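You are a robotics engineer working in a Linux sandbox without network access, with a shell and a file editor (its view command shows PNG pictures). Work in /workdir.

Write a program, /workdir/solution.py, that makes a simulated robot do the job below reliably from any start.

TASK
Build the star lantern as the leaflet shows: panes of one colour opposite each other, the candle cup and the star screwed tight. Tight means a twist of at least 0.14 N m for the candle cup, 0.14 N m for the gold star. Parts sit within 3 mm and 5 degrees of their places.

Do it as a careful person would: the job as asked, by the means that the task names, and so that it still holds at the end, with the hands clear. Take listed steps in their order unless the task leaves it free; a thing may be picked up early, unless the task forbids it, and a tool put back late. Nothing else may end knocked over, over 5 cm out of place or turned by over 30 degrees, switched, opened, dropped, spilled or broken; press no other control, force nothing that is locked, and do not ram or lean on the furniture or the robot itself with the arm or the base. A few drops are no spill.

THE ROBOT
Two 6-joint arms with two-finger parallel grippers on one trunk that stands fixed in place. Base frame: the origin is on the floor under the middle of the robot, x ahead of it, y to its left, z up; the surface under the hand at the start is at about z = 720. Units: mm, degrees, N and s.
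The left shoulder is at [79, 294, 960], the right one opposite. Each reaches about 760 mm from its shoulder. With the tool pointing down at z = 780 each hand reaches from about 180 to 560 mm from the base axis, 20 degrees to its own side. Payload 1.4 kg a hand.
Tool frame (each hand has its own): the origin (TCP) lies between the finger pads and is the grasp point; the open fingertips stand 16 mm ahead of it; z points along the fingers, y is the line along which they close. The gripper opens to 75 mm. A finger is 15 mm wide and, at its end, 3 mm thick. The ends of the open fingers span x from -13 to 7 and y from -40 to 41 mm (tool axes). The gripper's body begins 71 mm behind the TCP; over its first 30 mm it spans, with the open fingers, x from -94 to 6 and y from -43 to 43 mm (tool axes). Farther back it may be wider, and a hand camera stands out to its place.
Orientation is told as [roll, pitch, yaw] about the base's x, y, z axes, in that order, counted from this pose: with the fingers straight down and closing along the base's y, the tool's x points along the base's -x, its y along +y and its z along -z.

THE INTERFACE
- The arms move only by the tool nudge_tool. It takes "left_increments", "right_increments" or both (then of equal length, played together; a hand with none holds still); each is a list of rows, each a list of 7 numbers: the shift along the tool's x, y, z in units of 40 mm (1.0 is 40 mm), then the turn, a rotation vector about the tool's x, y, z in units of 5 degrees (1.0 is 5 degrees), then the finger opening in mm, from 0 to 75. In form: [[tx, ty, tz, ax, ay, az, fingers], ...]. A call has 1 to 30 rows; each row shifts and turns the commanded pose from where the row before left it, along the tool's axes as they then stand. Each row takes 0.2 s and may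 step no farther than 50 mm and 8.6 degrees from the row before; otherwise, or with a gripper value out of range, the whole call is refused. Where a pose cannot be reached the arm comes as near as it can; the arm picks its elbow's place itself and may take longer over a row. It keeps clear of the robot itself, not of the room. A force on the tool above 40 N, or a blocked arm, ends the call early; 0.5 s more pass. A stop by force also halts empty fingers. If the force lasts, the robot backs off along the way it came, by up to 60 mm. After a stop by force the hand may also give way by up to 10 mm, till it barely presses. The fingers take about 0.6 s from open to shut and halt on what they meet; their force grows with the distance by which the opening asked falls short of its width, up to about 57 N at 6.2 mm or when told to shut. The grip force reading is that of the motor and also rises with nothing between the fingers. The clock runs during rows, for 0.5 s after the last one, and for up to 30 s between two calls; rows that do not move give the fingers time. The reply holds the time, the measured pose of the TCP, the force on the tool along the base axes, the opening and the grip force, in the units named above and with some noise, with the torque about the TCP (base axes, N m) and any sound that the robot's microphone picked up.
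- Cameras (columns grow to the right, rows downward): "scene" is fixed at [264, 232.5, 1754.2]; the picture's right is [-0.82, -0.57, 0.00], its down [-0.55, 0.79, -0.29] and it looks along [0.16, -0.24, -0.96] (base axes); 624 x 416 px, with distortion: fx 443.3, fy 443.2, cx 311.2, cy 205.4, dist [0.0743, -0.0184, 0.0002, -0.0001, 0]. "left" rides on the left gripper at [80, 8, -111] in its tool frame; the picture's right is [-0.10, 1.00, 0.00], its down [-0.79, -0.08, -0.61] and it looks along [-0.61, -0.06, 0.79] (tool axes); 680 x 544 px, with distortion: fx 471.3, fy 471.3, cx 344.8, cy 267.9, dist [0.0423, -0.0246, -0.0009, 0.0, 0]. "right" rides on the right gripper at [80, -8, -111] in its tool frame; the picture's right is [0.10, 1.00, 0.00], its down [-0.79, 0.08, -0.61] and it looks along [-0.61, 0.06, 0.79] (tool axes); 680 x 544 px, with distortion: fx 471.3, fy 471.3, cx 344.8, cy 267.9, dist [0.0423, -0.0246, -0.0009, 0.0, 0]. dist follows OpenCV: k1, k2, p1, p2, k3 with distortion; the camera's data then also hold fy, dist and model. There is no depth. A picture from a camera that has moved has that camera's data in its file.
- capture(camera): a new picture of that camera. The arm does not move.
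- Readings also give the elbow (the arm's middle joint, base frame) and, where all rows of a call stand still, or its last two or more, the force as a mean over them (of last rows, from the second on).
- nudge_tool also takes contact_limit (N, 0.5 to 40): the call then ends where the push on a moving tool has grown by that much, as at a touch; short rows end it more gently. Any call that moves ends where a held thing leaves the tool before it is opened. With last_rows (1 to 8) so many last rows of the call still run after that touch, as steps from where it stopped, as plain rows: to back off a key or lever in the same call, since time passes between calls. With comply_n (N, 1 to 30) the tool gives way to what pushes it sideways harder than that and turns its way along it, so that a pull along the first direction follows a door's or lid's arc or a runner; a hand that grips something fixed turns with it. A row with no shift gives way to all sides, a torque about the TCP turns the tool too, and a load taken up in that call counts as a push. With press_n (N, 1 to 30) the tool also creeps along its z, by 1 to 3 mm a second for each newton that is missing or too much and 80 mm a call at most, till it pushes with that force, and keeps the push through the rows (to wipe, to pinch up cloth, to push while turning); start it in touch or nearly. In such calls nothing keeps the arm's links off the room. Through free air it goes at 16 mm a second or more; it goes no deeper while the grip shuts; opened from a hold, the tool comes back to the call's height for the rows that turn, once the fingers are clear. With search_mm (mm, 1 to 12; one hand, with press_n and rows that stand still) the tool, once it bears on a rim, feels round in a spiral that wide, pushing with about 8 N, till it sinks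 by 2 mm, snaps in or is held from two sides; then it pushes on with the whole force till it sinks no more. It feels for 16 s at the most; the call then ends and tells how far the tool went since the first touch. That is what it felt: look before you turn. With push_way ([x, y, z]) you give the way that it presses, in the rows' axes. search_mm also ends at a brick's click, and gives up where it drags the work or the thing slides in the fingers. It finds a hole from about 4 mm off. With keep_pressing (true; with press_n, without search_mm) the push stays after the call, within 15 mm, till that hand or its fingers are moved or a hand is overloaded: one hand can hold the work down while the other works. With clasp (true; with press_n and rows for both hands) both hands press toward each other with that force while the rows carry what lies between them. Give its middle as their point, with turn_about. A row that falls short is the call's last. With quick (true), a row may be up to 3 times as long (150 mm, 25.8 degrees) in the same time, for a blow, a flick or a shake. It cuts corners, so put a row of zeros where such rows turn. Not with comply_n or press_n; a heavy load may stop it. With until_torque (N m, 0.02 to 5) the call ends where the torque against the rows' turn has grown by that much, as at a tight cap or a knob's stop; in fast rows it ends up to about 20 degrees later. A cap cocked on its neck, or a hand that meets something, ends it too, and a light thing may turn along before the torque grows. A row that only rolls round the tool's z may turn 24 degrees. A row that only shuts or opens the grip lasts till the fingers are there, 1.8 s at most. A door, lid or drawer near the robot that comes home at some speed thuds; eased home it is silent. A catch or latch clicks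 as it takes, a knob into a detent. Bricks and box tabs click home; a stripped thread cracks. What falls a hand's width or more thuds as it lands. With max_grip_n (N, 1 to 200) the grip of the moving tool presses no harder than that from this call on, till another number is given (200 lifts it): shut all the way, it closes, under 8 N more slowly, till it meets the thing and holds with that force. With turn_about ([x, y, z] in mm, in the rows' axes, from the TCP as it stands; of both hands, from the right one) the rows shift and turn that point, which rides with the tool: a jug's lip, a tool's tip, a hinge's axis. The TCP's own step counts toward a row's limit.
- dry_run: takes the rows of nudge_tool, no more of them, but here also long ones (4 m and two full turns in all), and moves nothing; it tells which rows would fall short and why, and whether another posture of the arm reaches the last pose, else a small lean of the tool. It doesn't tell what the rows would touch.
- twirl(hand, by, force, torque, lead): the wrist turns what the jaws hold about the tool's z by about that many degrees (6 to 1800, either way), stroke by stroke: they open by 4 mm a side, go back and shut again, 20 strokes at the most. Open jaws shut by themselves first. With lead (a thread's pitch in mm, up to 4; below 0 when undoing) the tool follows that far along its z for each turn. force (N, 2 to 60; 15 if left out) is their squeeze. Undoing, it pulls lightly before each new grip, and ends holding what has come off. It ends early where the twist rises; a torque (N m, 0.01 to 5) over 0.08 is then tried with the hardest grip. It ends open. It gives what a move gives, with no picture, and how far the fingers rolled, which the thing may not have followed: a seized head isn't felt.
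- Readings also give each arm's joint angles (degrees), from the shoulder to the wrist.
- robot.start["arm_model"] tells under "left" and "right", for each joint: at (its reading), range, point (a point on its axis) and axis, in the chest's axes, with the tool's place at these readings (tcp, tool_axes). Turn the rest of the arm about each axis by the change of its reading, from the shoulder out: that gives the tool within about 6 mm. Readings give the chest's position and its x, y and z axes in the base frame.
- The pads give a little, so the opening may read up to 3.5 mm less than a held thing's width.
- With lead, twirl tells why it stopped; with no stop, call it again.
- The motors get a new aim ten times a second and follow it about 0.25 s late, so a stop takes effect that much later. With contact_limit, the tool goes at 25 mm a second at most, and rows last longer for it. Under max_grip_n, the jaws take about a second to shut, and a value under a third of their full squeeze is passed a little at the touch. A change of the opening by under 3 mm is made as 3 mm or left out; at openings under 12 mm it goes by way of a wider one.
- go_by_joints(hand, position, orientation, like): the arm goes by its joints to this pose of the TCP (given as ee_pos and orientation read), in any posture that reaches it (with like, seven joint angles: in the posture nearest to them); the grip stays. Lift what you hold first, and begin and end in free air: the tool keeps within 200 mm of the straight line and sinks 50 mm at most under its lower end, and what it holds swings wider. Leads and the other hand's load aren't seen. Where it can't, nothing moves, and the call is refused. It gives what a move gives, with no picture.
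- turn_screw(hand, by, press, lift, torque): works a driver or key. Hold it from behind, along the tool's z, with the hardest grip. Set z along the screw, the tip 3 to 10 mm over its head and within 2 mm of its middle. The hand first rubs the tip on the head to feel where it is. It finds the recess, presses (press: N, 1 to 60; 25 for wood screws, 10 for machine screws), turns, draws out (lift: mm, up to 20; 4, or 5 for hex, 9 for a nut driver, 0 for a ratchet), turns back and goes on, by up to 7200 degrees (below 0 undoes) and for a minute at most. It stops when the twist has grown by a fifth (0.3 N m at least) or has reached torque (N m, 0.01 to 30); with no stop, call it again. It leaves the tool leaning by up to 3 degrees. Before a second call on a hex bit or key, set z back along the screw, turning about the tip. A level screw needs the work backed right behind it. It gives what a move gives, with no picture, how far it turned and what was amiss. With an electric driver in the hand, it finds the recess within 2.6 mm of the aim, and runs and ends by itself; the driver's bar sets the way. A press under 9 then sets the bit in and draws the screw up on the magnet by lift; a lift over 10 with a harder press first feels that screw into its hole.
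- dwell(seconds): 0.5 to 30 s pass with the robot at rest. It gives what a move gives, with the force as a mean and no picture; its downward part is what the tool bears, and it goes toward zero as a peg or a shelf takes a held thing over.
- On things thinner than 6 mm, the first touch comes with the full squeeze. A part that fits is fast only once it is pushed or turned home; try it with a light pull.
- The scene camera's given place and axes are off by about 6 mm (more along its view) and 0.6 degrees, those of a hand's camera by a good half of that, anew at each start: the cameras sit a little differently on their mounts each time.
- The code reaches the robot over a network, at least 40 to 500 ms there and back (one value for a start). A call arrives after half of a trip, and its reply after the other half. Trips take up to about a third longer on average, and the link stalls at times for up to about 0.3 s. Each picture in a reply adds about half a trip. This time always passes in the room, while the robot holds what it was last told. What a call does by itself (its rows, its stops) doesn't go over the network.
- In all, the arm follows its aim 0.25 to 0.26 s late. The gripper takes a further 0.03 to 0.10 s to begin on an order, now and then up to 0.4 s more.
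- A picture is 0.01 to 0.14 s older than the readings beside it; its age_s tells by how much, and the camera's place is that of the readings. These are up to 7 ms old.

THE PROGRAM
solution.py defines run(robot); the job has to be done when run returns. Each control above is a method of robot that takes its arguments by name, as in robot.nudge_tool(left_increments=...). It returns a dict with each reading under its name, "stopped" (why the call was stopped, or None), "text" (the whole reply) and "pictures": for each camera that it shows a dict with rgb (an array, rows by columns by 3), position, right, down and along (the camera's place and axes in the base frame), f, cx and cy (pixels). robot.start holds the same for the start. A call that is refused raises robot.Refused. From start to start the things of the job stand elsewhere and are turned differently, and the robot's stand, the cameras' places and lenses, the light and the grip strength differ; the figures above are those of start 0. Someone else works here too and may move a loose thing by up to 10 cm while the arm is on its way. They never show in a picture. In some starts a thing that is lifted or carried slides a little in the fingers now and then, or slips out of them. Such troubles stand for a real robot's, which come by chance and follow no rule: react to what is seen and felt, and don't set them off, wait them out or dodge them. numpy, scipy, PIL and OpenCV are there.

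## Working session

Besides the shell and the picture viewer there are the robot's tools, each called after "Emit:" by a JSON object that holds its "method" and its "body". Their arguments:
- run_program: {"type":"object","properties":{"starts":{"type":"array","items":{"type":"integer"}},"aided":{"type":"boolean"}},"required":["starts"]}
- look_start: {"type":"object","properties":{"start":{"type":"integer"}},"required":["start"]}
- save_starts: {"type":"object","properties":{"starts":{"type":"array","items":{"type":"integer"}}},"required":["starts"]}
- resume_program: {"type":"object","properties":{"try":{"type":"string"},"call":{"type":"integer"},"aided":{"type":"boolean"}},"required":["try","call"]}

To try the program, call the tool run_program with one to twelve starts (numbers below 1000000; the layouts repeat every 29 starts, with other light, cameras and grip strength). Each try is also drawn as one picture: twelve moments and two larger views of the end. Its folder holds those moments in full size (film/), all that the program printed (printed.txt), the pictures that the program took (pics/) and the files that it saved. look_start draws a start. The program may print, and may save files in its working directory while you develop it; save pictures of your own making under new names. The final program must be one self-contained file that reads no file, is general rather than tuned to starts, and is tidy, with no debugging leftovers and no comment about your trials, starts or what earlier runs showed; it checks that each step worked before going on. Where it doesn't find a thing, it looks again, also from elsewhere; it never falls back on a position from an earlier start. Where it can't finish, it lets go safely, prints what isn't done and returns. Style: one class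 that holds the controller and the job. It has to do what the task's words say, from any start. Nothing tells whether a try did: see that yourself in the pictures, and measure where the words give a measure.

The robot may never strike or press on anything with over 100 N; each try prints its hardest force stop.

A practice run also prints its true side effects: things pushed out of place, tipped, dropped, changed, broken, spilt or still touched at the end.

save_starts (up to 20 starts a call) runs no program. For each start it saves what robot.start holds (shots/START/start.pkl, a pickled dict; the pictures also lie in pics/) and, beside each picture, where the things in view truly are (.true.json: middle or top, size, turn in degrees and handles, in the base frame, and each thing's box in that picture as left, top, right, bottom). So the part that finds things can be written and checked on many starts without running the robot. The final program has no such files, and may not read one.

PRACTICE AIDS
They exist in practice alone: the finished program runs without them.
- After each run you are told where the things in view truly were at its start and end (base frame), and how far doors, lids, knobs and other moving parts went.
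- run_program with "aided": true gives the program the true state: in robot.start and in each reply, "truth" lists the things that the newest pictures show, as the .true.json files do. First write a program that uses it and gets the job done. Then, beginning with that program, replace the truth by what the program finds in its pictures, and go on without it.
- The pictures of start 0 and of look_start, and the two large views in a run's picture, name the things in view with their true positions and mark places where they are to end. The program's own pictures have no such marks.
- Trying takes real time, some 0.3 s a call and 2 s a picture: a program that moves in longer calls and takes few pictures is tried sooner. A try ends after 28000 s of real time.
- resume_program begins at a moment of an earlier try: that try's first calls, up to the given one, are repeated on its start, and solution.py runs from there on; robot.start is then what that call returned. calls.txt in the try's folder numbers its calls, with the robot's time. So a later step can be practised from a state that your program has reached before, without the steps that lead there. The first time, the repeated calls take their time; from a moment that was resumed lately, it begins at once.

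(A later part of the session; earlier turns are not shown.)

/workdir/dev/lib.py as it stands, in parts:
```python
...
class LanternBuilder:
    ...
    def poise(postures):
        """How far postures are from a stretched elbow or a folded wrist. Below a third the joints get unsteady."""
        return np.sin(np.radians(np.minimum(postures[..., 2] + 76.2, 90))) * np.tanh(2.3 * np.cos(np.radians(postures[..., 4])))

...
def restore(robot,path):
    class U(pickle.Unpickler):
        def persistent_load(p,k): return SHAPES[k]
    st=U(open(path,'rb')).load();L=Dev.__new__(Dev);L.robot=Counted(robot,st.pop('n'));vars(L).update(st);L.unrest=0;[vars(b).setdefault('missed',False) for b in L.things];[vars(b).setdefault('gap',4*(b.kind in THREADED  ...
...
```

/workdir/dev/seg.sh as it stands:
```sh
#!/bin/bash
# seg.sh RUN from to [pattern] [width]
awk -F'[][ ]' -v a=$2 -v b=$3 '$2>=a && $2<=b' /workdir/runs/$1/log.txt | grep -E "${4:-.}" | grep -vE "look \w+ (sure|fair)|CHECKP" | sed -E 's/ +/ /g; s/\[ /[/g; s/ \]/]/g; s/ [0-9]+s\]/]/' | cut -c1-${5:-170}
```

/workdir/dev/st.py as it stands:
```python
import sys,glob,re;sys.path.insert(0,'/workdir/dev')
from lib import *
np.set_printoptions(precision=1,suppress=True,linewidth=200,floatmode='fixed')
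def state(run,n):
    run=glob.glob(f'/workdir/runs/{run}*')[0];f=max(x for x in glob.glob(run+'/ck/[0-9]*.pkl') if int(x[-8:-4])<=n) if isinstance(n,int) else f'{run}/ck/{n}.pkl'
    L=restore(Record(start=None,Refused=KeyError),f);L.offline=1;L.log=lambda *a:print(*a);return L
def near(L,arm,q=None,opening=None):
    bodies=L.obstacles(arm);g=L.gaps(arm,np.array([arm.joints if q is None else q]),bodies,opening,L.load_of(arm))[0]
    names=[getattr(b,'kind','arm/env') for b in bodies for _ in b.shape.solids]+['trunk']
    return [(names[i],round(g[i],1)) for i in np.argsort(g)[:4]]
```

```bash
cd /workdir; cat > tmp/bias.py <<'E'
import sys;sys.path.insert(0,'/workdir/dev')
from st import *
np.set_printoptions(precision=1,suppress=True,linewidth=220)
for run in sorted(glob.glob('/workdir/runs/03[35]_*')):
    ep=[];cur=None
    for f in sorted(glob.glob(run+'/ck/[0-9]*.pkl')):
        L=restore(Record(start=None,Refused=KeyError),f)
        h=[a for a in L.arms if a.held]
        if h:
            a=h[0];key=(a.name,a.held.kind)
            if cur is None or cur['key']!=key: cur=dict(key=key,n0=int(f[-8:-4]),b=np.zeros(6));ep.append(cur)
            cur['n1']=int(f[-8:-4]);cur['q']=a.joints;cur['last']=a.bias
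            if np.abs(a.bias).sum()>np.abs(cur['b']).sum(): cur['b']=a.bias
        else: cur=None
    for e in ep:
        if np.abs(e['b']).max()>0.7: print(run[-11:],e['key'],e['n0'],e['n1']-e['n0'],'max',e['b'],'q',e['q'].round(),'poise %.2f'%L.poise(e['q']))
    print(run[-11:],len(ep),'episodes')
E
time python tmp/bias.py
```

```text
033_start58 9 episodes
033_start59 6 episodes
033_start60 ('right', 'pane') 716 64 max [ 0.0  0.0  1.2 -0.5  0.0  0.0] q [ 25.0  44.0 -12.0 -69.0  50.0  49.0] poise 0.81
033_start60 9 episodes
033_start61 9 episodes
033_start62 11 episodes
033_start67 ('right', 'pane') 331 278 max [ 0.0 -2.8 -0.6 -2.2  2.3  0.5] q [ 25.0  46.0 -41.0 -40.0  40.0  51.0] poise 0.55
033_start67 9 episodes
033_start68 11 episodes
033_start83 11 episodes
033_start84 8 episodes
033_start86 ('right', 'pane') 606 211 max [ 0.0  0.0  0.0 -1.1  1.4  0.0] q [  5.0  46.0 -31.0 -51.0  59.0  76.0] poise 0.59
033_start86 9 episodes
035_start26 19 episodes
035_start33 19 episodes
035_start38 13 episodes
035_start39 ('right', 'candle') 356 37 max [ 0.0  1.1 -0.7 -0.0  0.0  0.0] q [ 22.0  64.0 -40.0 -68.0 -16.0 -13.0] poise 0.58
035_start39 21 episodes
035_start54 17 episodes
035_start55 16 episodes
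035_start57 17 episodes
035_start58 ('right', 'pane') 593 298 max [ 0.0 -4.1 -1.6 -2.2  2.3  0.0] q [ 17.0  50.0 -37.0 -67.0  64.0  46.0] poise 0.49
035_start58 7 episodes
035_start59 15 episodes
035_start60 0 episodes
035_start67 12 episodes
035_start84 10 episodes
real	0m5.137s
user	0m4.497s
sys	0m0.535s
```

```bash
cd /workdir; cat dev/pp.py; python dev/pp.py 035_start58 590 680 | cut -c1-200; dev/seg.sh 035_start58 585 680 "line|trim|SWUNG|IN|REPORT|obs" 150
```

```text
import sys;sys.path.insert(0,'/workdir/dev')
from lib import *
np.set_printoptions(precision=2,suppress=True,linewidth=200,sign=' ',floatmode='fixed')
P=plays('/workdir/runs/'+sys.argv[1]);a,b=int(sys.argv[2]),int(sys.argv[3])
for p in P:
    if a<=p['n']<=b:
        if p['tag']=='trim': print(p['n'],'pulse',p['aims'][0]-p['rest']-p['q0'],'want',p['aims'][-1]-p['rest']-p['q0'],'gone',p['q1']-p['q0'],p['text'])
        else: print(p['n'],len(p['aims']),'q',p['q1'].round(0),'aim-q',p['aims'][-1]-p['rest']-p['q1'],p['text'])
591 43 q [ 19.00  53.00 -47.00 -56.00  60.00  47.00] aim-q [ 0.08 -0.22 -0.27  0.81  0.11  0.21] 
595 28 q [-20.00  26.00  -9.00 -57.00 -17.00 -19.00] aim-q [ 0.08 -0.16 -0.02  0.18 -0.13 -0.01] 
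599 9 q [ 19.00  49.00 -39.00 -62.00  60.00  47.00] aim-q [-0.03 -0.08 -0.51 -0.01  0.16 -0.05] 
600 pulse [ 0.00  0.00 -1.88  0.00  0.00  0.00] want [ 0.00 -0.00 -0.36 -0.00 -0.00  0.00] gone [ 0.06  0.09 -1.08  0.11  0.00 -0.00] 
601 pulse [ 0.00  0.00  1.72  0.00  0.00 -1.38] want [ 0.00  0.00  0.28  0.00  0.00 -0.22] gone [ 0.04 -0.02  0.19  0.02  0.00 -0.05] 
602 pulse [ 0.00  0.00  0.00  0.00  0.00 -1.41] want [ 0.00  0.00  0.00  0.00  0.00 -0.18] gone [ 0.00  0.01 -0.36  0.20  0.00 -0.01] 
603 pulse [ 0.00  0.00  1.76  0.00  0.00  0.00] want [ 0.00  0.00  0.28  0.00  0.00 -0.00] gone [ 0.00  0.00  2.28  0.01  0.00  0.00] 
604 pulse [ 0.00 -3.03 -2.00 -1.81  0.00  1.96] want [ 0.00 -0.56 -0.72 -0.56 -0.01  0.67] gone [ 0.00 -1.04 -0.41 -0.69  0.00  0.64] 
605 pulse [ 0.00  0.00  0.00  0.00  0.00  1.45] want [ 0.00 -0.00 -0.00 -0.00 -0.00  0.23] gone [ 0.04  0.00  0.39 -0.06  0.00  0.40] 
606 pulse [ 0.00  0.00  0.00  0.00  0.00  1.40] want [ 0.00 -0.00 -0.00 -0.00 -0.00  0.26] gone [ 0.00  0.00 -0.05 -0.01  0.00  0.20] 
609 7 q [ 19.00  49.00 -38.00 -62.00  60.00  49.00] aim-q [-0.01  2.18 -0.25  0.19 -0.02  0.00] 
613 5 q [ 19.00  51.00 -39.00 -63.00  60.00  47.00] aim-q [-0.11 -0.55  0.73 -0.44  0.04  0.05] 
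614 pulse [ 0.00  0.00  0.00  0.00  0.00 -1.36] want [ 0.00  0.00  0.00  0.00  0.00 -0.00] gone [ 0.00 -0.03  0.27 -0.10  0.00 -0.09] 
615 pulse [-0.91 -2.46  0.00  0.00  0.00  0.00] want [-0.11 -0.28 -0.00 -0.00 -0.00  0.00] gone [-0.02 -0.07 -0.09  0.06  0.00  0.03] 
616 pulse [ 0.00  0.00  0.00  0.00  0.00  1.31] want [ 0.00 -0.00 -0.00 -0.00 -0.00  0.16] gone [-0.00 -0.04  0.10 -0.05  0.00  0.02] 
617 pulse [ 0.00  0.00  0.00  0.00  0.00  1.47] want [ 0.00 -0.00 -0.00 -0.00 -0.00  0.18] gone [ 0.00 -0.06  0.09 -0.08  0.00  0.06] 
618 pulse [ 0.00  0.00  0.00  0.00  0.00  1.44] want [ 0.00 -0.00 -0.00 -0.00 -0.00  0.10] gone [ 0.00  0.02 -0.67  0.23  0.00  0.20] 
619 pulse [ 0.00  0.00  0.00  1.49  0.00  0.00] want [ 0.00  0.00  0.00  0.37  0.00 -0.00] gone [-0.01 -0.01  0.07  0.42  0.00  0.01] 
622 8 q [ 19.00  51.00 -40.00 -62.00  60.00  47.00] aim-q [ 0.00  2.44  0.05  0.14 -0.11  0.00] 
623 7 q [ 19.00  51.00 -40.00 -62.00  60.00  47.00] aim-q [ 0.00 -2.32  0.20 -0.53  0.00 -0.09] 
626 7 q [ 19.00  51.00 -40.00 -62.00  60.00  47.00] aim-q [ 0.01  2.38 -0.12  0.31 -0.20  0.00] 
629 7 q [ 19.00  51.00 -40.00 -62.00  60.00  47.00] aim-q [ 0.00 -2.15  0.31 -0.13  0.00 -0.02] 
633 pulse [ 0.00  0.00  0.00  0.00  0.00  1.46] want [ 0.00 -0.00 -0.00 -0.00 -0.00  0.17] gone [ 0.00 -0.02  0.07 -0.02  0.00  0.18] 
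634 pulse [ 0.00 -2.50  0.00  0.00  0.00  0.00] want [ 0.00 -0.23 -0.00 -0.00 -0.00  0.00] gone [ 0.00 -0.16 -0.25  0.06  0.00  0.00] 
637 9 q [ 19.00  52.00 -40.00 -62.00  60.00  47.00] aim-q [ 0.00  2.60 -0.34  0.47 -0.14  0.00] 
638 7 q [ 19.00  50.00 -40.00 -62.00  60.00  47.00] aim-q [ 0.00 -1.47  0.27 -0.35  0.00  0.00] 
639 8 q [ 19.00  49.00 -40.00 -62.00  60.00  47.00] aim-q [ 0.00 -1.94  0.00 -0.04  0.00 -0.04] 
641 6 q [ 19.00  52.00 -48.00 -56.00  60.00  46.00] aim-q [ 0.07  0.28  0.34  0.83  0.24  0.21] 
644 4 q [-19.00  26.00 -11.00 -56.00 -17.00 -19.00] aim-q [-0.02  0.25 -0.72  0.64 -0.03  0.25] 
648 10 q [ 19.00  49.00 -38.00 -64.00  60.00  46.00] aim-q [ 0.14 -0.03 -0.58  0.42 -0.03  0.11] 
649 pulse [ 0.88  0.00  0.00  0.00  0.00  0.00] want [ 0.09  0.00  0.00  0.00  0.00  0.00] gone [ 0.01  0.01 -0.03 -0.01 -0.00 -0.02] 
650 pulse [ 0.00  0.00  0.00  0.00  1.59  0.00] want [ 0.00  0.00  0.00  0.00  0.19 -0.00] gone [ 0.00 -0.03  0.14 -0.08  0.25  0.00] 
651 pulse [ 0.00  0.00 -1.48  0.00  0.00  0.00] want [ 0.00 -0.00 -0.19 -0.00 -0.00  0.00] gone [ 0.00  0.05  0.08 -0.44  0.00 -0.00] 
652 pulse [ 0.00 -2.65  0.00  0.00  0.00 -1.64] want [ 0.00 -0.29 -0.00 -0.00 -0.00 -0.30] gone [ 0.00 -0.65  0.43 -0.06  0.00 -0.79] 
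653 pulse [ 0.00  0.00  0.00  0.00  0.00  2.19] want [ 0.00 -0.00 -0.00 -0.00 -0.00  0.81] gone [ 0.00  0.00 -0.15  0.04  0.00  1.05] 
654 pulse [ 0.00  0.00  0.00  0.00  0.00 -1.34] want [ 0.00  0.00  0.00  0.00  0.00 -0.25] gone [ 0.00 -0.00 -0.23  0.20  0.00 -0.07] 
655 pulse [ 0.00  0.00  0.00  0.00  0.00 -1.32] want [ 0.00  0.00  0.00  0.00  0.00 -0.17] gone [ 0.00 -0.04  0.00  0.01  0.00 -0.10] 
656 pulse [ 0.00  2.73  0.00  0.00  0.00  0.00] want [ 0.00  0.27  0.00  0.00  0.00 -0.00] gone [-0.04  0.76 -0.55  0.11  0.01  0.00] 
660 pulse [ 0.00  0.00  0.00  0.00  0.00 -1.75] want [ 0.00  0.00  0.00  0.00  0.00 -0.50] gone [ 0.00 -0.01 -0.08  0.28  0.00 -0.73] 
661 pulse [ 0.00  0.00  0.00  0.00  0.00  1.62] want [ 0.00 -0.00 -0.00 -0.00 -0.00  0.43] gone [ 0.00  0.03 -0.23  0.18  0.00  0.18] 
662 pulse [ 0.00  0.00  0.00  0.00  0.00  1.54] want [ 0.00 -0.00 -0.00 -0.00 -0.00  0.26] gone [ 0.00  0.00 -0.01  0.01  0.00  0.17] 
663 pulse [ 0.00  0.00  0.00  0.00  0.00  1.41] want [ 0.00 -0.00 -0.00 -0.00 -0.00  0.11] gone [ 0.00  0.04 -0.15  0.03  0.00  0.11] 
666 7 q [ 19.00  50.00 -39.00 -63.00  60.00  46.00] aim-q [-0.04  2.43 -0.45  0.19  0.00 -0.01] 
669 9 q [ 19.00  51.00 -38.00 -64.00  60.00  46.00] aim-q [ 0.00  2.70 -0.31  0.67 -0.05  0.00] 
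670 7 q [ 19.00  50.00 -38.00 -64.00  60.00  46.00] aim-q [ 0.00 -1.72 -0.15  0.23 -0.01  0.00] 
674 4 q [ 19.00  50.00 -39.00 -64.00  60.00  46.00] aim-q [ 0.11  0.28 -0.20  0.64 -0.09  0.21] 
675 pulse [ 0.00  0.00  1.43  0.00  0.00 -1.30] want [ 0.00  0.00  0.29  0.00  0.00 -0.22] gone [ 0.02  0.05  0.48  0.11 -0.04 -0.16] 
676 pulse [ 0.00  0.00  0.00  0.00  0.00  1.57] want [ 0.00 -0.00 -0.00 -0.00 -0.00  0.25] gone [ 0.00  0.02  0.00  0.00  0.02  0.15] 
677 pulse [ 0.00  0.00  0.00  0.00  0.00  1.49] want [ 0.00 -0.00 -0.00 -0.00 -0.00  0.14] gone [ 0.00  0.06 -0.07  0.01 -0.01  0.10] 
678 pulse [ 0.00  0.00  0.00  0.00  0.00 -1.09] want [ 0.00  0.00  0.00  0.00  0.00 -0.02] gone [ 0.00  0.00  0.05  0.00  0.00 -0.12] 
679 pulse [ 0.00  0.00  0.00  0.00  0.00  1.51] want [ 0.00 -0.00 -0.00 -0.00 -0.00  0.14] gone [ 0.01  0.01  0.00  0.00  0.00  0.09] 
680 pulse [ 0.00  0.00  0.00  0.00  0.00  1.45] want [ 0.00 -0.00 -0.00 -0.00 -0.00  0.07] gone [ 0.00 -0.10  0.38 -0.18  0.00  0.12] 
[588] trim True 2 [-2.15 -1.27 -2.8 0.09 0.47 -0.21] -> [0.39 -0.59 -0.6 -0.04 0.05 0.24]
[598] line 19 [-1.19 2.33 16.23 -0.43 0.42 0.15]
[607] trim True 7 [1.61 0.98 4.69 0.3 -0.47 0.1] -> [0.05 -0.06 -0.71 0.28 1.05 -0.41]
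[609] obs [1.39 1.37 18.56 0.27 -2.73 0.5] base [-0.76 -0.05 -0.66] [-0.34 0.15 -0.43] [-0.13 0.16 -0.45] sc [(0.0, 0), (0.68, 174), (0.7, 72)]
[609] line 19 [1.72 0.93 18.61 0.27 -2.72 0.64]
[610] off SWUNG1 [0.39 0.59 7.67 -0.04 -1.77 0.67] F [-4.5 -1.4 0.3] aim-q [-0.01 2.18 -0.25 0.18 -0.02 0.] w 1.9
[612] obs [0.89 0.27 8.57 -0.11 -1.91 0.6] base [-0.78 0.15 -0.67] [-0.26 0.21 -0.34] [-0.78 0.28 -0.44] sc [(0.0, 0), (0.67, 170), (0.67, 71)]
[612] line 7.67 [0.7 -0.65 8.61 -0.11 -1.91 0.72]
[620] trim True 6 [0.24 -1.12 1.91 0.1 -0.29 -0.06] -> [0.21 -0.46 -0.57 0.14 -0.12 -0.1]
[622] obs [0.95 -0.48 6.79 0.01 -0.51 0.04] base [-0.78 0.32 -0.71] [-0. 0.39 -0.41] [-0.77 0.24 -0.38] sc [(0.0, 0), (0.69, 166), (0.65, 71)]
[622] line 7.67 [0.79 -0.26 6.74 0.01 -0.5 -0.25]
[623] off SWUNG1 [0.11 -0.19 -2.21 -0.16 0.24 -0.17] F [-2.9 -0.1 1.4] aim-q [0. 2.44 0.05 0.13 -0.11 0.] w 1.9
[623] off IN False [0.11 -0.19 -2.21 -0.16 0.24 -0.17] F [-2.9 -0.1 1.4] aim-q [0. 2.44 0.05 0.13 -0.11 0.] w 1.9
[624] off SWUNG1 [-0.22 -0.31 5.18 -0.05 -0.19 -0.14] F [0.1 -0.2 -4.7] aim-q [0. -2.32 0.21 -0.53 0. -0.09] w 1.9
[626] obs [-0.28 -0.31 3.65 -0.09 -0.06 -0.21] base [-0.82 0.44 -0.72] [-0.12 0.32 -0.35] [-0.73 0.21 -0.4] sc [(0.0, 0), (0.69, 162), (0.65, 72)]
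[626] line 5.18 [0.4 -0.54 3.74 -0.09 -0.06 -0.13]
[627] off SWUNG1 [-0.19 -0.14 -3.5 -0.12 0.48 0.01] F [-3.5 -1.2 2.5] aim-q [0.01 2.38 -0.12 0.31 -0.21 0.] w 1.9
[629] obs [0.46 -0.76 -1.16 0.01 0.28 -0.07] base [-0.84 0.52 -0.69] [-0.05 0.3 -0.38] [-0.86 0.13 -0.5] sc [(0.0, 0), (0.71, 158), (0.66, 71)]
[629] off IN False [0.46 -0.76 -1.16 0.01 0.28 -0.07] F [-3.5 -1.2 2.5] aim-q [0.01 2.38 -0.12 0.31 -0.21 0.] w 1.9
[630] off SWUNG1 [2.13 -0.13 8.63 0.31 -0.64 -0.06] F [9.4 2. -0.9] aim-q [0. -2.15 0.31 -0.13 0.01 -0.03] w 1.9
[632] obs [1.26 -0.03 6.29 0.15 -0.45 0.07] base [-0.88 0.5 -0.67] [-0.06 0.29 -0.4] [-0.93 0.26 -0.43] sc [(0.0, 0), (0.68, 166), (0.68, 71)]
[632] line 8.57 [0.23 -0.31 6.15 0.15 -0.45 0.15]
[635] trim True 2 [0.84 0.27 2.58 0.12 -0.35 -0.14] -> [-0.43 0.03 -0.62 0.03 0.12 -0.2]
[637] obs [1.59 0.44 10.36 0.32 -1.04 0.22] base [-0.85 0.62 -0.67] [-0.2 0.23 -0.41] [-0.79 0.26 -0.37] sc [(0.0, 0), (0.68, 170), (0.65, 71)]
[637] line 8.57 [1.64 0.32 10.36 0.32 -1.04 0.3]
[638] off SWUNG1 [0.5 0.33 -2.31 0.1 -0.06 0.4] F [-9.1 -3.3 -1.] aim-q [0. 2.6 -0.34 0.46 -0.15 0.] w 1.9
[638] off IN False [0.5 0.33 -2.31 0.1 -0.06 0.4] F [-9.1 -3.3 -1.] aim-q [0. 2.6 -0.34 0.46 -0.15 0.] w 1.9
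[639] off SWUNG1 [1.92 0.96 14.68 0.56 -1.44 0.41] F [11.2 2.2 1.] aim-q [0. -1.47 0.27 -0.34 0.01 -0.] w 1.9
[640] off SWUNG1 [3.12 1.46 28.53 0.97 -2.72 0.43] F [6.4 0.8 -2.6] aim-q [0. -1.94 0. -0.03 0.01 -0.04] w 1.9
[647] obs [4.05 0.74 34.16 0.42 -1.06 -0.27] base [-0.91 0.77 -0.5] [-0.2 0.14 -0.17] [-1.04 0.39 -0.34] sc [(0.0, 0), (0.69, 165), (0.66, 62)]
[647] line 19 [4.66 0.13 34.24 0.42 -1.05 -0.11]
[657] trim False 8 [0.14 1.46 3.29 0.03 -0.28 0.15] -> [-1.59 0.26 1.22 -0.26 0.14 -0.05]
[659] obs [3.55 1.12 16.89 0.81 -1.78 0.14] base [-0.94 0.89 -0.41] [-0.19 0.07 -0.28] [-1. 0.4 -0.38] sc [(0.0, 0), (0.68, 159), (0.67, 62)]
[659] line 19 [3.68 0.99 16.88 0.81 -1.78 0.17]
[664] trim True 4 [-1.29 -0.5 1.61 -0.18 0. -0.19] -> [-0.25 -0.41 0.43 -0.18 -0.33 -0.11]
[666] obs [2.01 0.42 17.85 0.75 -1.27 0.05] base [-0.95 0.95 -0.36] [-0.18 0.08 -0.29] [-1.02 0.4 -0.26] sc [(0.0, 0), (0.68, 159), (0.68, 59)]
[666] line 19 [2.02 0.32 17.86 0.75 -1.27 0.]
[667] off SWUNG1 [0.16 0.04 8.37 0.46 -0.41 0.04] F [-3.5 -1.6 1.9] aim-q [-0.04 2.43 -0.45 0.18 -0.01 -0.01] w 1.9
[669] obs [0.74 0.04 9.98 0.46 -0.59 0.04] base [-0.96 1.03 -0.37] [-0.2 0.07 -0.27] [-0.99 0.42 -0.34] sc [(0.0, 0), (0.66, 154), (0.63, 59)]
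[669] line 8.37 [0.74 -0.03 9.98 0.46 -0.59 0.09]
[670] off SWUNG1 [0.92 0.12 -1.06 0.28 0.05 0.13] F [-3.9 -1.5 2.] aim-q [0. 2.7 -0.31 0.67 -0.06 0.] w 1.9
[670] off IN False [0.92 0.12 -1.06 0.28 0.05 0.13] F [-3.9 -1.5 2.] aim-q [0. 2.7 -0.31 0.67 -0.06 0.] w 1.9
[671] off SWUNG1 [2.75 0.87 11.12 0.7 -1.18 0.14] F [11.2 3.4 0.6] aim-q [0. -1.72 -0.14 0.24 0. -0.] w 1.9
[673] obs [2.29 0.51 8.47 0.67 -0.99 0.13] base [-0.96 1.04 -0.41] [-0.02 0.2 -0.12] [-1.22 0.5 -0.57] sc [(0.0, 0), (0.67, 154), (0.6, 58)]
[673] line 11.0 [1.41 0.47 8.37 0.67 -0.99 0.11]
```

```bash
cd /workdir; cat tmp/e5.py; python tmp/e5.py 035 | cut -c1-200; for r in runs/035_*; do echo $r; cat $r/printed.txt | cut -c1-80 | uniq -f1 -c | head -20; done
```

```text
import sys,re,glob;sys.path.insert(0,'/workdir/dev')
from st import *
num=lambda s:np.array([float(x) for x in re.findall(r'-?\d+\.?\d*(?:e-?\d+)?',s)])
for run in sorted(glob.glob(f'/workdir/runs/{sys.argv[1]}*')):
    step=None;rows={};ob=None
    for l in open(run+'/log.txt'):
        if ' STEP ' in l: step=l.split('STEP')[1].split()[0]
        if step not in '8 9 10 11'.split(): continue
        m=re.search(r'measure pane ([\d.]+) (\d+).*vague ([\d.]+) true \[(.*?)\] t(\d+) y(-?[\d.]+)',l)
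        if m: last=m
        m=re.match(r'\[(\d+) .*obs \[(.*?)\]',l)
        if m: ob=(int(m[1]),num(last[4]),float(last[3]))
        m=re.match(r'\[(\d+) .*line [\d.]+ \[(.*?)\]',l)
        if m and ob: ln=ob+(num(m[2]),)
        m=re.search(r'off +IN (\w+)',l)
        if m:
            n,d,v,o=ln;k=0 if step in '89' else 1
            L=state(os.path.basename(run),n-1);arm=[a for a in L.arms if a.held][0];w=L.other(arm);p=arm.held.pose
            if not L.on_lantern(arm.held): continue
            eye=placed(inverse(p),(L.tool(w)@w.mount)[:3,3]);phi=np.degrees(np.arctan2(abs(eye[1]),abs(eye[0])))
            rows.setdefault(step,[]).append(f'{m[1][0]}{phi:.0f}:{d[k]:+.1f}')
        m=re.search(r'SEAT pane',l)
        if m: rows.setdefault(step,[]).append('seat%+.1f'%num(last[4])[0 if step in '89' else 1])
    for s,r in rows.items(): print(run[-2:],s,' '.join(r[:16]+r[16:][-1:]))
26 8 F34:-0.8 F34:-0.8 T34:-0.9 seat-0.3
26 9 T54:-0.7 seat-0.7
26 10 F49:+0.2 F49:-0.3 T50:-0.6 F63:+0.7 F63:+0.4 T63:-0.0 seat-0.1
26 11 F49:+0.7 F49:+0.9 T49:+0.3 T49:-0.2 T48:-0.3 T49:-0.5 F64:-0.5 T64:-1.0 T64:-1.0 F49:-1.5 T49:-2.1 seat+0.3
33 8 T35:-1.5 seat+0.8
33 9 F40:-1.2 T40:-1.2 T40:-1.9 seat-1.4
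33 10 F64:+0.2 F64:-0.9 T64:-1.2 seat-3.6
33 11 F50:-0.3 F50:-0.8 F50:-0.8 F49:-1.2 T49:-0.7 F50:-0.5 F50:-0.4 F50:-0.5 F49:-1.3 F49:-0.4 F49:-0.1 F49:+0.0 F49:-0.3 T49:-0.3 F50:-0.3 F49:-0.4 seat-1.8
38 8 F23:-0.9 F23:-0.6 F23:-0.8 F24:-0.5 T24:+0.4 seat+0.5
38 9 F72:-1.0 F71:-2.0 F71:-2.4 F72:-2.2 T72:-1.5 T42:-0.5 seat-0.6
38 10 T79:-0.5 seat-1.1
38 11 T49:+0.1 seat-0.7
39 8 T31:-0.3 seat-0.5
39 9 seat-1.4
39 10 T63:-1.3 seat-0.7
39 11 T63:-0.5 T63:-0.0 F63:-1.5 F63:-1.4 F63:-2.0 F62:-0.8 F63:-0.9 T63:-1.2 seat-0.2
54 8 F30:-0.2 T30:-0.2 seat-0.6
54 9 T38:-0.6 seat-0.1
54 10 F63:-0.5 F62:-0.2 T63:-0.8 seat-0.8
54 11 T63:+0.0 seat-0.3
55 8 T34:-1.6 seat-0.4
55 9 T22:-1.6 seat-0.5
55 10 F49:-1.2 F49:-0.6 T49:-1.5 seat-0.9
55 11 F48:-0.8 F48:-1.1 T48:-0.4 F48:-0.6 F48:-0.1 T49:-0.5 seat-0.4
57 8 T35:-1.1 seat+0.1
57 9 T39:-1.3 seat+0.1
57 10 T49:+0.4 seat-0.5
57 11 F50:-0.5 T49:-1.3 seat-1.7
58 8 F39:-2.0 F39:-1.4 F39:-1.5 F38:-2.4 F37:-2.7 F38:-2.5 F39:-2.0
59 8 F38:-1.3 F37:-2.2 T37:-1.7 seat-0.3
59 9 F42:-1.6 T43:-1.4 seat-0.8
59 10 F62:-0.8 F62:-1.1 T62:-0.8 seat-0.7
59 11 T47:-1.2 seat-1.6
67 8 F24:-1.0 F23:-1.0 T23:-1.1 seat+0.4
67 9 T43:-1.4 seat-1.0
67 10 T63:-1.4 seat-0.8
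67 11 T47:-0.0 T47:-0.9 T48:-2.2 seat-1.5
84 8 F34:-1.6 F35:-1.5 F34:-1.8
runs/035_start26
      7 847 Setback: the pane has left its grooves
      1 done 1898 calls 3425.4 s cpu 384
runs/035_start33
      7 903 Setback: the pane has left its grooves
      1 CRASH 15 TimeoutError('time limit')
runs/035_start38
      1 842 Setback: the pane has left its grooves
      1 1178 Setback: the seat of the star is out of reach with this grip
      1 1184 Setback: the star has slipped out of the hand
      8 1202 Setback: no grip reaches the star
      1 FAILED 14 the gold star
runs/035_start39
      2 1012 Setback: the pane has left its grooves
      1 1664 Setback: the frame does not go in
      1 1732 Setback: the frame is not seen in the hand
      1 1920 Setback: the frame is not on its seat
      1 CRASH 15 TimeoutError('time limit')
runs/035_start54
      1 53 Setback: the cup has slipped out of the hand
      1 done 1368 calls 2737.5 s cpu 290
runs/035_start55
      1 853 Setback: the pane has left its grooves
      1 done 1307 calls 2990.4 s cpu 272
runs/035_start57
      1 249 Setback: the candle is not where it was
      1 856 Setback: the frame has slipped out of the hand
      1 done 1211 calls 2567.9 s cpu 265
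runs/035_start58
      1 400 Setback: the post is not where it was
      2 787 Setback: the post is not as it was left
      3 901 Setback: the right arm does not get to its goal
      3 920 Setback: no free way for the right arm
      1 928 Setback: the right arm does not get to its goal
      2 929 Setback: no free way for the right arm
      3 938 Setback: the right arm does not get to its goal
      1 959 Setback: no free way for the right arm
      1 FAILED 8 the far red pane
runs/035_start59
      1 979 Setback: out of reach
      1 done 1244 calls 2653.7 s cpu 277
runs/035_start60
     10 57 Setback: the seat of the cup is out of reach
      1 FAILED 0 the candle cup
runs/035_start67
      2 870 Setback: the pane has left its grooves
     10 1107 Setback: no grip reaches the roof
      1 FAILED 13 the roof
runs/035_start84
      2 415 Setback: the post is not seen in the hand
      2 700 Setback: the post is not as it was left
      1 774 Setback: the post is not on its seat
      7 801 Setback: no grip reaches the post
      1 FAILED 8 the far red pane
```

```bash
cd /workdir; diff tmp/src_033/f_fit.py src/f_fit.py | head -220; python tmp/e5.py 033 | cut -c1-200
```

```text
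30c30
<         """Measures the held part, and what it is to be fitted to, with both hands' cameras.
---
>         """Measures the held part, and what it is to be fitted to, with both hands' cameras. Gives the other hand's view.
32c32,33
<         An earlier measurement is taken in, if there is one. Gives the other hand's view.
---
>         An earlier measurement is taken in, if there is one. But a pane, which its own camera sees only edge on,
>         is known best by lying flat between the fingers.
36c37,41
<         if before:
---
>         if part.kind == 'pane':
>             normal, up = np.sign(arm.grasp[1, 1]) * Y, unit(arm.grasp[:3, 2] * (1, 0, 1))
>             part.guess = self.tool(arm) @ pose(arm.grasp[:3, 3] * (1, 0, 1), np.c_[np.cross(normal, up), normal, up])
>             views.pop()
>         elif before:
47,48c52,55
<         if sum(body.hits - 0.25 * body.marks for body in self.loosen(supports)) < -15:
<             raise Setback('the lantern is not as it was')
---
>         for body in self.loosen(supports):
>             body.missed = body.score < 0.25 and body.marks > 60
>             if body.missed:
>                 raise Setback(f'the {body.kind} is not as it was left')
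57c64
<         A pane's swing leads between the posts' tenons first.
---
>         A pane's swing leads between the posts' tenons first, and they guide it from there on.
65,66c72,73
<         if arm.held.kind == 'pane':
<             above = moved(above, (along_swing[:3, 2] @ mouth[:3, 0]) * (gap - 8) * mouth[:3, 0])
---
>         if arm.held.kind == 'pane' and mouth[2, 3] > self.base.pose[2, 3] + 100:
>             above = moved(above, 9 * (along_swing[:3, 2] @ mouth[:3, 0]) * mouth[:3, 0])
82c89
<         """Carries the held part over where it meets the lantern and lines it up, as seen from two sides."""
---
>         """Carries the held part over where it meets the lantern and lines it up, as seen from one side or two."""
87,89c94,98
<         self.measure([view], part, self.loosen(supports))
<         part.pose = part.guess
<         for enough in (3, 1.4):
---
>         part.doubt = part.spread
>         if part.kind != 'pane':
>             self.measure([view], part, self.loosen(supports))
>             part.pose = part.guess
>         for enough in (2,) if part.kind == 'pane' else (3, 1.4):
97c106
<             self.swing(arm, part.pose[2, 3] - self.seat_now(mouth, supports)[2, 3] - 6)
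---
>             self.swing(arm, self.height_over(part, mouth, supports) - 7)
99a109,111
>     def height_over(self, part, seat, supports):
>         return part.pose[2, 3] - self.seat_now(seat, supports)[2, 3]
> 
113c125
<         """Lowers the held part with the shoulder alone. Till it is below some level, it then goes on by more (depth, wiggle)."""
---
>         """Lowers or lifts the held part with the shoulder alone. Till below some level, it goes on by more (depth, wiggle)."""
116c128
<         start, band = self.resting(arm, arm.joints), self.band(arm, arm.joints)[1]
---
>         start, band = self.resting(arm, arm.joints), np.sign(depth) * self.band(arm, arm.joints)[1]
152c164
<             self.observe(arm, supports, before, spread(0.8, 0.4))
---
>             view = self.observe(arm, supports, before, spread(0.8, 0.4))
156c168,180
<         return off[2] < -seen and abs(off @ mouth[:3, 0]) < 2.5 and abs(off @ mouth[:3, 1]) < 3.5
---
>         return (off[2] < -seen and abs(off @ mouth[:3, 0]) < 2.5 and abs(off @ mouth[:3, 1]) < 3.5
>                 and (part.kind != 'pane' or (self.overlaps(part, supports or [], view) > 1.5).all()))
> 
>     def overlaps(self, pane, posts, view):
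>         """How far a pane reaches into the groove of each of its posts, which it pushes aside if it has missed that."""
>         laps = []
>         for post in posts:
>             upright = post.pose = post.guess = self.base.pose @ post.seat
>             post.spread = spread(0.3, (2, 2, 1.5))
>             self.measure([view], post)
>             laps.append(54 - abs(placed(inverse(pane.pose) @ (post.pose if post.score > 0.45 else upright), 142 * Z)[0]))
>             post.pose = upright
>         return np.array(laps)
165c189,190
<                     before = self.line_up(arm, mouth @ pose(side * Y), supports, before, min(way.gap, 7))
---
>                     gap = np.clip(self.height_over(part, mouth, supports), 4, 11 if part.kind == 'pane' else 8)
>                     before = self.line_up(arm, mouth @ pose(side * Y), supports, before, gap)
168c193
<                 self.rise(arm, self.seat_now(mouth, supports)[2, 3] + 8)
---
>                 self.swing(arm, self.height_over(part, mouth, supports) - 8)
170c195
<             self.rise(arm, self.seat_now(mouth, supports)[2, 3] + way.hover)
---
>             self.swing(arm, self.height_over(part, mouth, supports) - way.hover)
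173,176d197
<     def rise(self, arm, level):
<         self.relax(arm)
<         self.slide(arm, lifted(self.tool(arm), level - arm.held.pose[2, 3]))
< 
187c208
<         if part.kind == 'pane' and (left > 9 or self.splayed(arm, supports)):
---
>         if part.kind == 'pane' and (left > 9 or self.overlaps(part, supports, self.look(self.other(arm), supports)).sum() < 2):
192,202d212
<     def splayed(self, arm, posts):
<         """Whether two posts are forced apart by the pane between them."""
<         views, tops = [self.look(self.other(arm), posts)], []
<         for post in posts:
<             upright = post.guess = post.pose
<             post.spread = spread(0.3, (2.5, 2.5, 1.5))
<             self.measure(views, post)
<             tops.append(placed(post.pose if post.score > 0.55 else upright, 142 * Z))
<             post.pose = upright
<         return np.linalg.norm(tops[0] - tops[1]) > 106
< 
248a259,264
>     def check_again(self, arm, part, supports):
>         """Lets a part that was seated prove it anew."""
>         seat, part.seat, part.carrier = part.seat, None, None
>         self.base.riders = [rider for rider in self.base.riders if rider is not part]
>         self.check_seat(arm, part, seat, supports)
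> 
255c271
<                 part.seat, part.carrier, part.firm = seat, self.base, True
---
>                 part.seat, part.carrier, part.firm, part.missed = seat, self.base, True, False
58 8 T86:-1.0 seat-2.1
58 9 T4:-1.5 seat-0.5
58 10 T35:-3.1 F50:-2.6 F50:-1.4 F50:-2.3 T35:-3.7 T35:-3.7 T33:+0.4
59 8 F86:-1.2 F87:-1.5 F87:-2.1 F23:-0.3 F23:+0.6 F22:+0.4 F87:-1.4 F87:-0.9 T87:-0.7 seat-15.5
60 8 F87:-1.4 F87:-0.7 F87:-0.9 F86:-1.0 F86:-1.3 F86:-1.9 F86:+0.1 T86:-0.2 seat+0.7
60 9 T2:-0.5 seat-0.7
60 10 F34:+2.4 T34:+1.9 F49:-2.6 T49:-3.0
61 8 F76:-0.8 F76:-0.7 T76:-1.6 seat-0.7
61 9 T2:-0.8 seat-0.2
61 10 T34:-0.5 seat+0.5
61 11 T18:+0.0 seat-0.1
62 8 F70:-2.1 T69:-1.9 seat-0.8
62 9 T13:-1.0 seat+0.1
62 10 T19:-0.5 seat-0.4
62 11 T18:-0.2 seat-0.4
67 8 F25:+0.1 F24:+0.3 F71:-0.6 T71:-0.7 seat+0.1
67 9 F73:-0.6 F72:-0.4 T73:-0.3 seat+0.5
67 10 T18:+0.3 seat-0.8
67 11 T89:-0.5 seat-0.9
68 8 T85:-0.1 seat-0.4
68 9 seat+0.4
68 10 T18:-0.5 seat-1.1
68 11 T19:-1.1 seat-1.2
83 8 T18:-0.1 seat-1.0
83 9 T11:-0.6 seat+0.0
83 10 T17:-1.0 seat-0.4
83 11 T17:-1.4 seat-1.0
84 8 T69:-0.6 seat-12.7
86 8 F67:-0.9 F67:-0.0 F68:-0.5 T67:+1.5 seat-68.0 T67:-0.5 seat+51.1
```

```bash
cd /workdir; cat dev/zf.py; python dev/zf.py 035_start58:628,035_start58:621,035_start84:560,035_start59:590 45; dev/seg.sh 035_start84 520 640 "obs|IN |SWUNG" 130 | head -30
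```

```text
# zf.py run:n,... : zoom on the held part's foot in the picture of call n (raw | overlay)
import sys;sys.path.insert(0,'/workdir/dev')
from st import *
out=[];r=int(sys.argv[2]) if len(sys.argv)>2 else 100;ry=int(sys.argv[3]) if len(sys.argv)>3 else 36
for a in sys.argv[1].split(','):
    run,n=a.split(':');n=int(n);run=glob.glob(f'/workdir/runs/{run}*')[0]
    L=state(os.path.basename(run),n);arm=[a for a in L.arms if a.held][0];w=L.other(arm)
    shot,name,pts,_=pickle.load(open(f'{run}/v/{n:04d}.pkl','rb'));im=cv2.imread(pics_of(run)[shot])
    v=Record(pose=L.tool(w)@w.mount,**w.lens);c=L.project(v,arm.held.pose[:3,3]).astype(int)
    x0,y0=np.clip(c[0]-r,0,680-2*r),np.clip(c[1]-ry,0,544-2*ry);sc=680/(2*r)
    im=cv2.resize(im[y0:y0+2*ry,x0:x0+2*r],None,fx=sc,fy=sc,interpolation=cv2.INTER_CUBIC);o=im.copy()
    for u in (pts-(x0,y0)+0.5)*sc-0.5: cv2.circle(o,tuple((u*8).astype(int)),7,(255,0,255),-1,cv2.LINE_AA,3)
    row=np.ascontiguousarray(np.c_[im[::-1,::-1].transpose(2,0,1),o[::-1,::-1].transpose(2,0,1)].transpose(1,2,0));cv2.putText(row,a,(3,14),0,0.5,(255,0,0),1);out.append(row)
cv2.imwrite('/workdir/tmp/m.png',np.concatenate(out))
[527] obs [1.56 -0.85 2.12 -0.19 -0.34 0.11] base [0.18 -0.24 -0.82] sc [(0.77, 158)]
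[529] obs [1.74 -0.83 2.19 -0.16 -0.36 0.1] base [0.15 -0.29 -0.82] sc [(0.77, 158)]
[533] obs [1.09 0.19 3.49 0.2 -0.31 -0.36] base [0.16 -0.28 -0.84] sc [(0.78, 140)]
[534] off SWUNG1 [-0.75 -0.26 -7.54 0.01 0.46 -0.34] F [-5.7 -1.8 0.7] aim-q [0. 1.78 -0.01 0.62 -0.02 -0.] w 19.5
[534] off IN True [-0.75 -0.26 -7.54 0.01 0.46 -0.34] F [-5.7 -1.8 0.7] aim-q [0. 1.78 -0.01 0.62 -0.02 -0.] w 19.5
[607] obs [3.19 0.33 6.25 0.26 -0.72 -0.03] base [0.04 -0.27 -0.86] sc [(0.74, 93)]
[609] obs [3.3 0.11 6.24 0.29 -0.74 -0.02] base [0. -0.25 -0.88] sc [(0.73, 93)]
[616] obs [2.43 1.75 5.83 0.27 -0.67 0.78] base [-0.03 -0.37 -0.84] sc [(0.77, 92)]
[618] off SWUNG2 [-0.37 -0.06 -9.68 -0.3 0.28 0.72] F [-3.5 -1.4 0.9] aim-q [0.01 1.48 0.09 0.99 0. -0.] w 19.2
[618] off IN True [-0.37 -0.06 -9.68 -0.3 0.28 0.72] F [-3.5 -1.4 0.9] aim-q [0.01 1.48 0.09 0.99 0. -0.] w 19.2Traceback (most recent call last):
  File "/workdir/dev/zf.py", line 7, in <module>
    L=state(os.path.basename(run),n);arm=[a for a in L.arms if a.held][0];w=L.other(arm)
                                         ~~~~~~~~~~~~~~~~~~~~~~~~~~~~~^^^
IndexError: list index out of range
```

```bash
cd /workdir; dev/seg.sh 035_start84 640 800 "STEP|PLAN|obs|IN |SWUNG|trim|REPORT|SOUND|STOP" 175 | head -60
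```

```text
[643] trim True 1 [0.32 1.46 -1.1 0.27 -0.11 0.33] -> [0.23 0.79 -1.1 0.1 -0.11 0.36]
[658] trim True 2 [-0.07 1.77 3.35 0.08 -0.32 0.27] -> [0.01 -0.22 0.89 0.05 -0.04 0.11]
[660] obs [1.77 1.62 17.67 -0.06 -1.75 -0.06] base [-0.06 -0.32 -0.86] [-0.16 0.35 0.29] [0.11 0.18 0.62] sc [(0.0, 0), (0.7, 150), (0.65, 81)]
[661] off SWUNG1 [0.35 1.4 6.48 -0.17 -0.67 -0.02] F [-3.7 0.8 0.9] aim-q [0. 1.92 -0. -0.01 0. -0.01] w 2.0
[663] obs [0.73 0.51 7.38 -0.27 -0.88 -0.09] base [-0.12 -0.23 -0.78] [-0.08 0.33 0.35] [-0.37 0.37 0.46] sc [(0.0, 0), (0.72, 143), (0.69, 79)]
[664] off SWUNG1 [2.05 0.11 -0.2 -0.26 -0.69 0.13] F [-5.5 0.6 2.3] aim-q [0. 2.75 -0.48 0.93 -0.03 0.01] w 2.0
[664] off IN False [2.05 0.11 -0.2 -0.26 -0.69 0.13] F [-5.5 0.6 2.3] aim-q [0. 2.75 -0.48 0.93 -0.03 0.01] w 2.0
[665] off SWUNG1 [2.7 0.16 2.87 -0.23 -1.01 0.13] F [4. 0.5 -2.8] aim-q [0. -2.49 0.06 0. 0. -0.01] w 2.0
[667] obs [2.51 -0.18 1.33 -0.23 -0.87 0.12] base [-0.16 -0.17 -0.74] [-0.14 0.25 0.31] [-0.42 0.36 0.35] sc [(0.0, 0), (0.73, 138), (0.65, 78)]
[670] trim True 2 [-2.68 0.35 2.13 0.26 0.49 -0.21] -> [0.12 -0.13 0.45 -0. -0.26 0.23]
[672] obs [0.34 -0.11 4.21 0.09 -0.14 -0.26] base [-0.31 -0.04 -0.81] [-0.18 0.26 0.43] [-0.5 0.25 0.37] sc [(0.0, 0), (0.7, 140), (0.65, 78)]
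[673] off SWUNG1 [-0.39 0.03 -6.51 0.08 0.8 -0.31] F [-2.2 -0.5 2.1] aim-q [0. 2.04 -0.06 0.19 -0.1 0.] w 2.0
[675] obs [-0.23 0.57 -4.78 0.06 0.63 -0.4] base [-0.44 0.11 -0.88] [-0.04 0.34 0.45] [-0.29 -0.26 0.23] sc [(0.0, 0), (0.73, 126), (0.61, 75)]
[675] off IN False [-0.23 0.57 -4.78 0.06 0.63 -0.4] F [-2.2 -0.5 2.1] aim-q [0. 2.04 -0.06 0.19 -0.1 0.] w 2.0
[676] off SWUNG1 [0.57 0.67 8.19 0.15 -0.41 -0.37] F [6.5 -0.2 -1.3] aim-q [0. -1.98 0.26 -0.47 -0.01 -0.05] w 2.0
[678] obs [0.48 -0.75 6.65 0.24 -0.31 -0.37] base [-0.54 -0.12 -0.89] [-0.04 0.22 0.34] [-0.48 0.07 0.4] sc [(0.0, 0), (0.7, 142), (0.64, 76)]
[686] trim True 7 [1.03 0.38 1.9 -0.17 -0.47 0.46] -> [-0.28 0.14 1.39 -0.04 0.01 0.19]
[688] obs [1.22 0.63 7.31 0.18 -0.84 -0.12] base [-0.61 -0.19 -0.87] [-0.03 0.22 0.38] [-0.78 0.26 0.25] sc [(0.0, 0), (0.7, 144), (0.64, 76)]
[689] off SWUNG1 [-0.71 0.21 -6.15 0.08 0.27 0.1] F [-6. 0.2 -0.4] aim-q [0. 2.42 -0.61 0.51 -0.01 0.03] w 2.0
[691] off IN False [-0.8 0.17 -5.11 -0.01 0.19 0.03] F [-6. 0.2 -0.4] aim-q [0. 2.42 -0.61 0.51 -0.01 0.03] w 2.0
[692] off SWUNG1 [1. 0.44 6.22 0.21 -0.92 0.11] F [6.8 -0.9 -1.1] aim-q [0. -2.07 0.08 -0.02 -0. -0.] w 2.0
[693] off SWUNG1 [2.59 0.56 25.82 0.37 -2.71 0.11] F [5.8 1. -1.3] aim-q [0. -2.03 0.03 -0.15 0.01 -0.] w 2.0
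[700] REPORT Setback: the post is not as it was left
[703] PLAN pane right 3.69 grip [0. 0. 118.] tilt 60 berth h128 lean24 cpu 0
[711] REPORT Setback: the post is not as it was left
[723] obs [-166.92 -223.65 -105.41 19.45 18.4 -87.24] base [-0.71 0.28 -0.56] sc [(0.0, 0)]
[725] trim True 0 [1. -0.31 1.49 0.12 -0.23 0.] -> [1. -0.31 1.49 0.12 -0.23 0.]
[727] obs [8.43 -2.77 17.37 -0.82 -2.59 -0.15] base [-0.5 0.43 -0.44] sc [(0.0, 0)]
[729] trim True 1 [0.68 1.25 1.52 0.34 0.03 0.22] -> [0.62 0.03 1.61 0.33 0.01 0.05]
[731] obs [8.99 -1.24 17.57 -0.77 -2.62 0.03] base [-0.33 0.54 -0.34] sc [(0.0, 0)]
[732] off SWUNG1 [3.48 -0.07 5.44 -0.44 -1.03 0.03] F [-3.6 -0.3 2.5] aim-q [0. 1.14 -0.01 0.08 -0. 0.02] w 2.0
[734] obs [3.75 -0.64 6.22 -0.61 -1.05 0.13] base [-0.21 0.59 -0.4] sc [(0.0, 0)]
[737] off SWUNG3 [4.97 1.07 -1.02 -0.28 -0.83 0.53] F [-7.3 0.8 7.9] aim-q [0.03 2.62 0.09 1.31 -0.52 0.02] w 2.0
[739] obs [3.14 0.88 1.41 -0.1 0.1 0.27] base [-0.15 0.6 -0.43] sc [(0.0, 0)]
[739] off IN False [3.14 0.88 1.41 -0.1 0.1 0.27] F [-7.3 0.8 7.9] aim-q [0.03 2.62 0.09 1.3 -0.52 0.02] w 2.0
[740] off SWUNG1 [7.73 0.2 9.7 -0.3 -1.04 0.32] F [0.6 -0.2 -4.2] aim-q [0. -1.23 0.11 0.01 -0.07 -0.] w 2.0
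[742] obs [7.07 -1.42 7.03 -0.65 -0.96 0.34] base [0.02 0.67 -0.4] sc [(0.0, 0)]
[746] trim True 3 [-2.61 0.83 2.43 0.38 -0.29 -0.37] -> [-0.67 -0.11 -0.74 0.23 -0.16 -0.28]
[748] obs [5.43 -0.45 10.97 -0.31 -1.2 0.21] base [0.07 0.67 -0.37] sc [(0.0, 0)]
[750] trim True 1 [-0.64 -0.6 -1.28 0.05 -0.11 -0.21] -> [-0.53 0.23 -1.32 0.05 -0.11 -0.11]
[752] obs [5.44 -0.71 10.9 -0.2 -1.19 0.15] base [0.12 0.63 -0.43] sc [(0.0, 0)]
[753] off SWUNG1 [-3.15 1.29 -8.62 0.32 1.21 0.2] F [-2.6 0.4 2.] aim-q [0. 1.12 -0.07 0.47 -0.06 0.] w 2.0
[753] off IN True [-3.15 1.29 -8.62 0.32 1.21 0.2] F [-2.6 0.4 2.] aim-q [0. 1.12 -0.07 0.47 -0.06 0.] w 2.0
[774] REPORT Setback: the post is not on its seat
```

```bash
cd /workdir; dev/seg.sh 035_start84 645 700 "PLAN|LAPS|measure post" 175; grep -h "LAPS" runs/035_*/log.txt | wc -l; python dev/zf.py 035_start84:662,035_start84:674,035_start84:690,035_start58:628,035_start58:625 90 40
```

```text
[675] measure post 0.76 126 chg [0.19 0.12 0.01 1.13 1.19 0.77] vague 1.0 true [-0.5 1. -0.1] t0 y-90.0
[675] measure post 0.67 75 chg [0.01 0.02 -0.12 -0.58 -1.09 0.37] vague 0.78 true [0.2 -0.2 0.1] t178 y89.0
[675] LAPS [-0.03 4.01] [0.67, 0.67]
70
```

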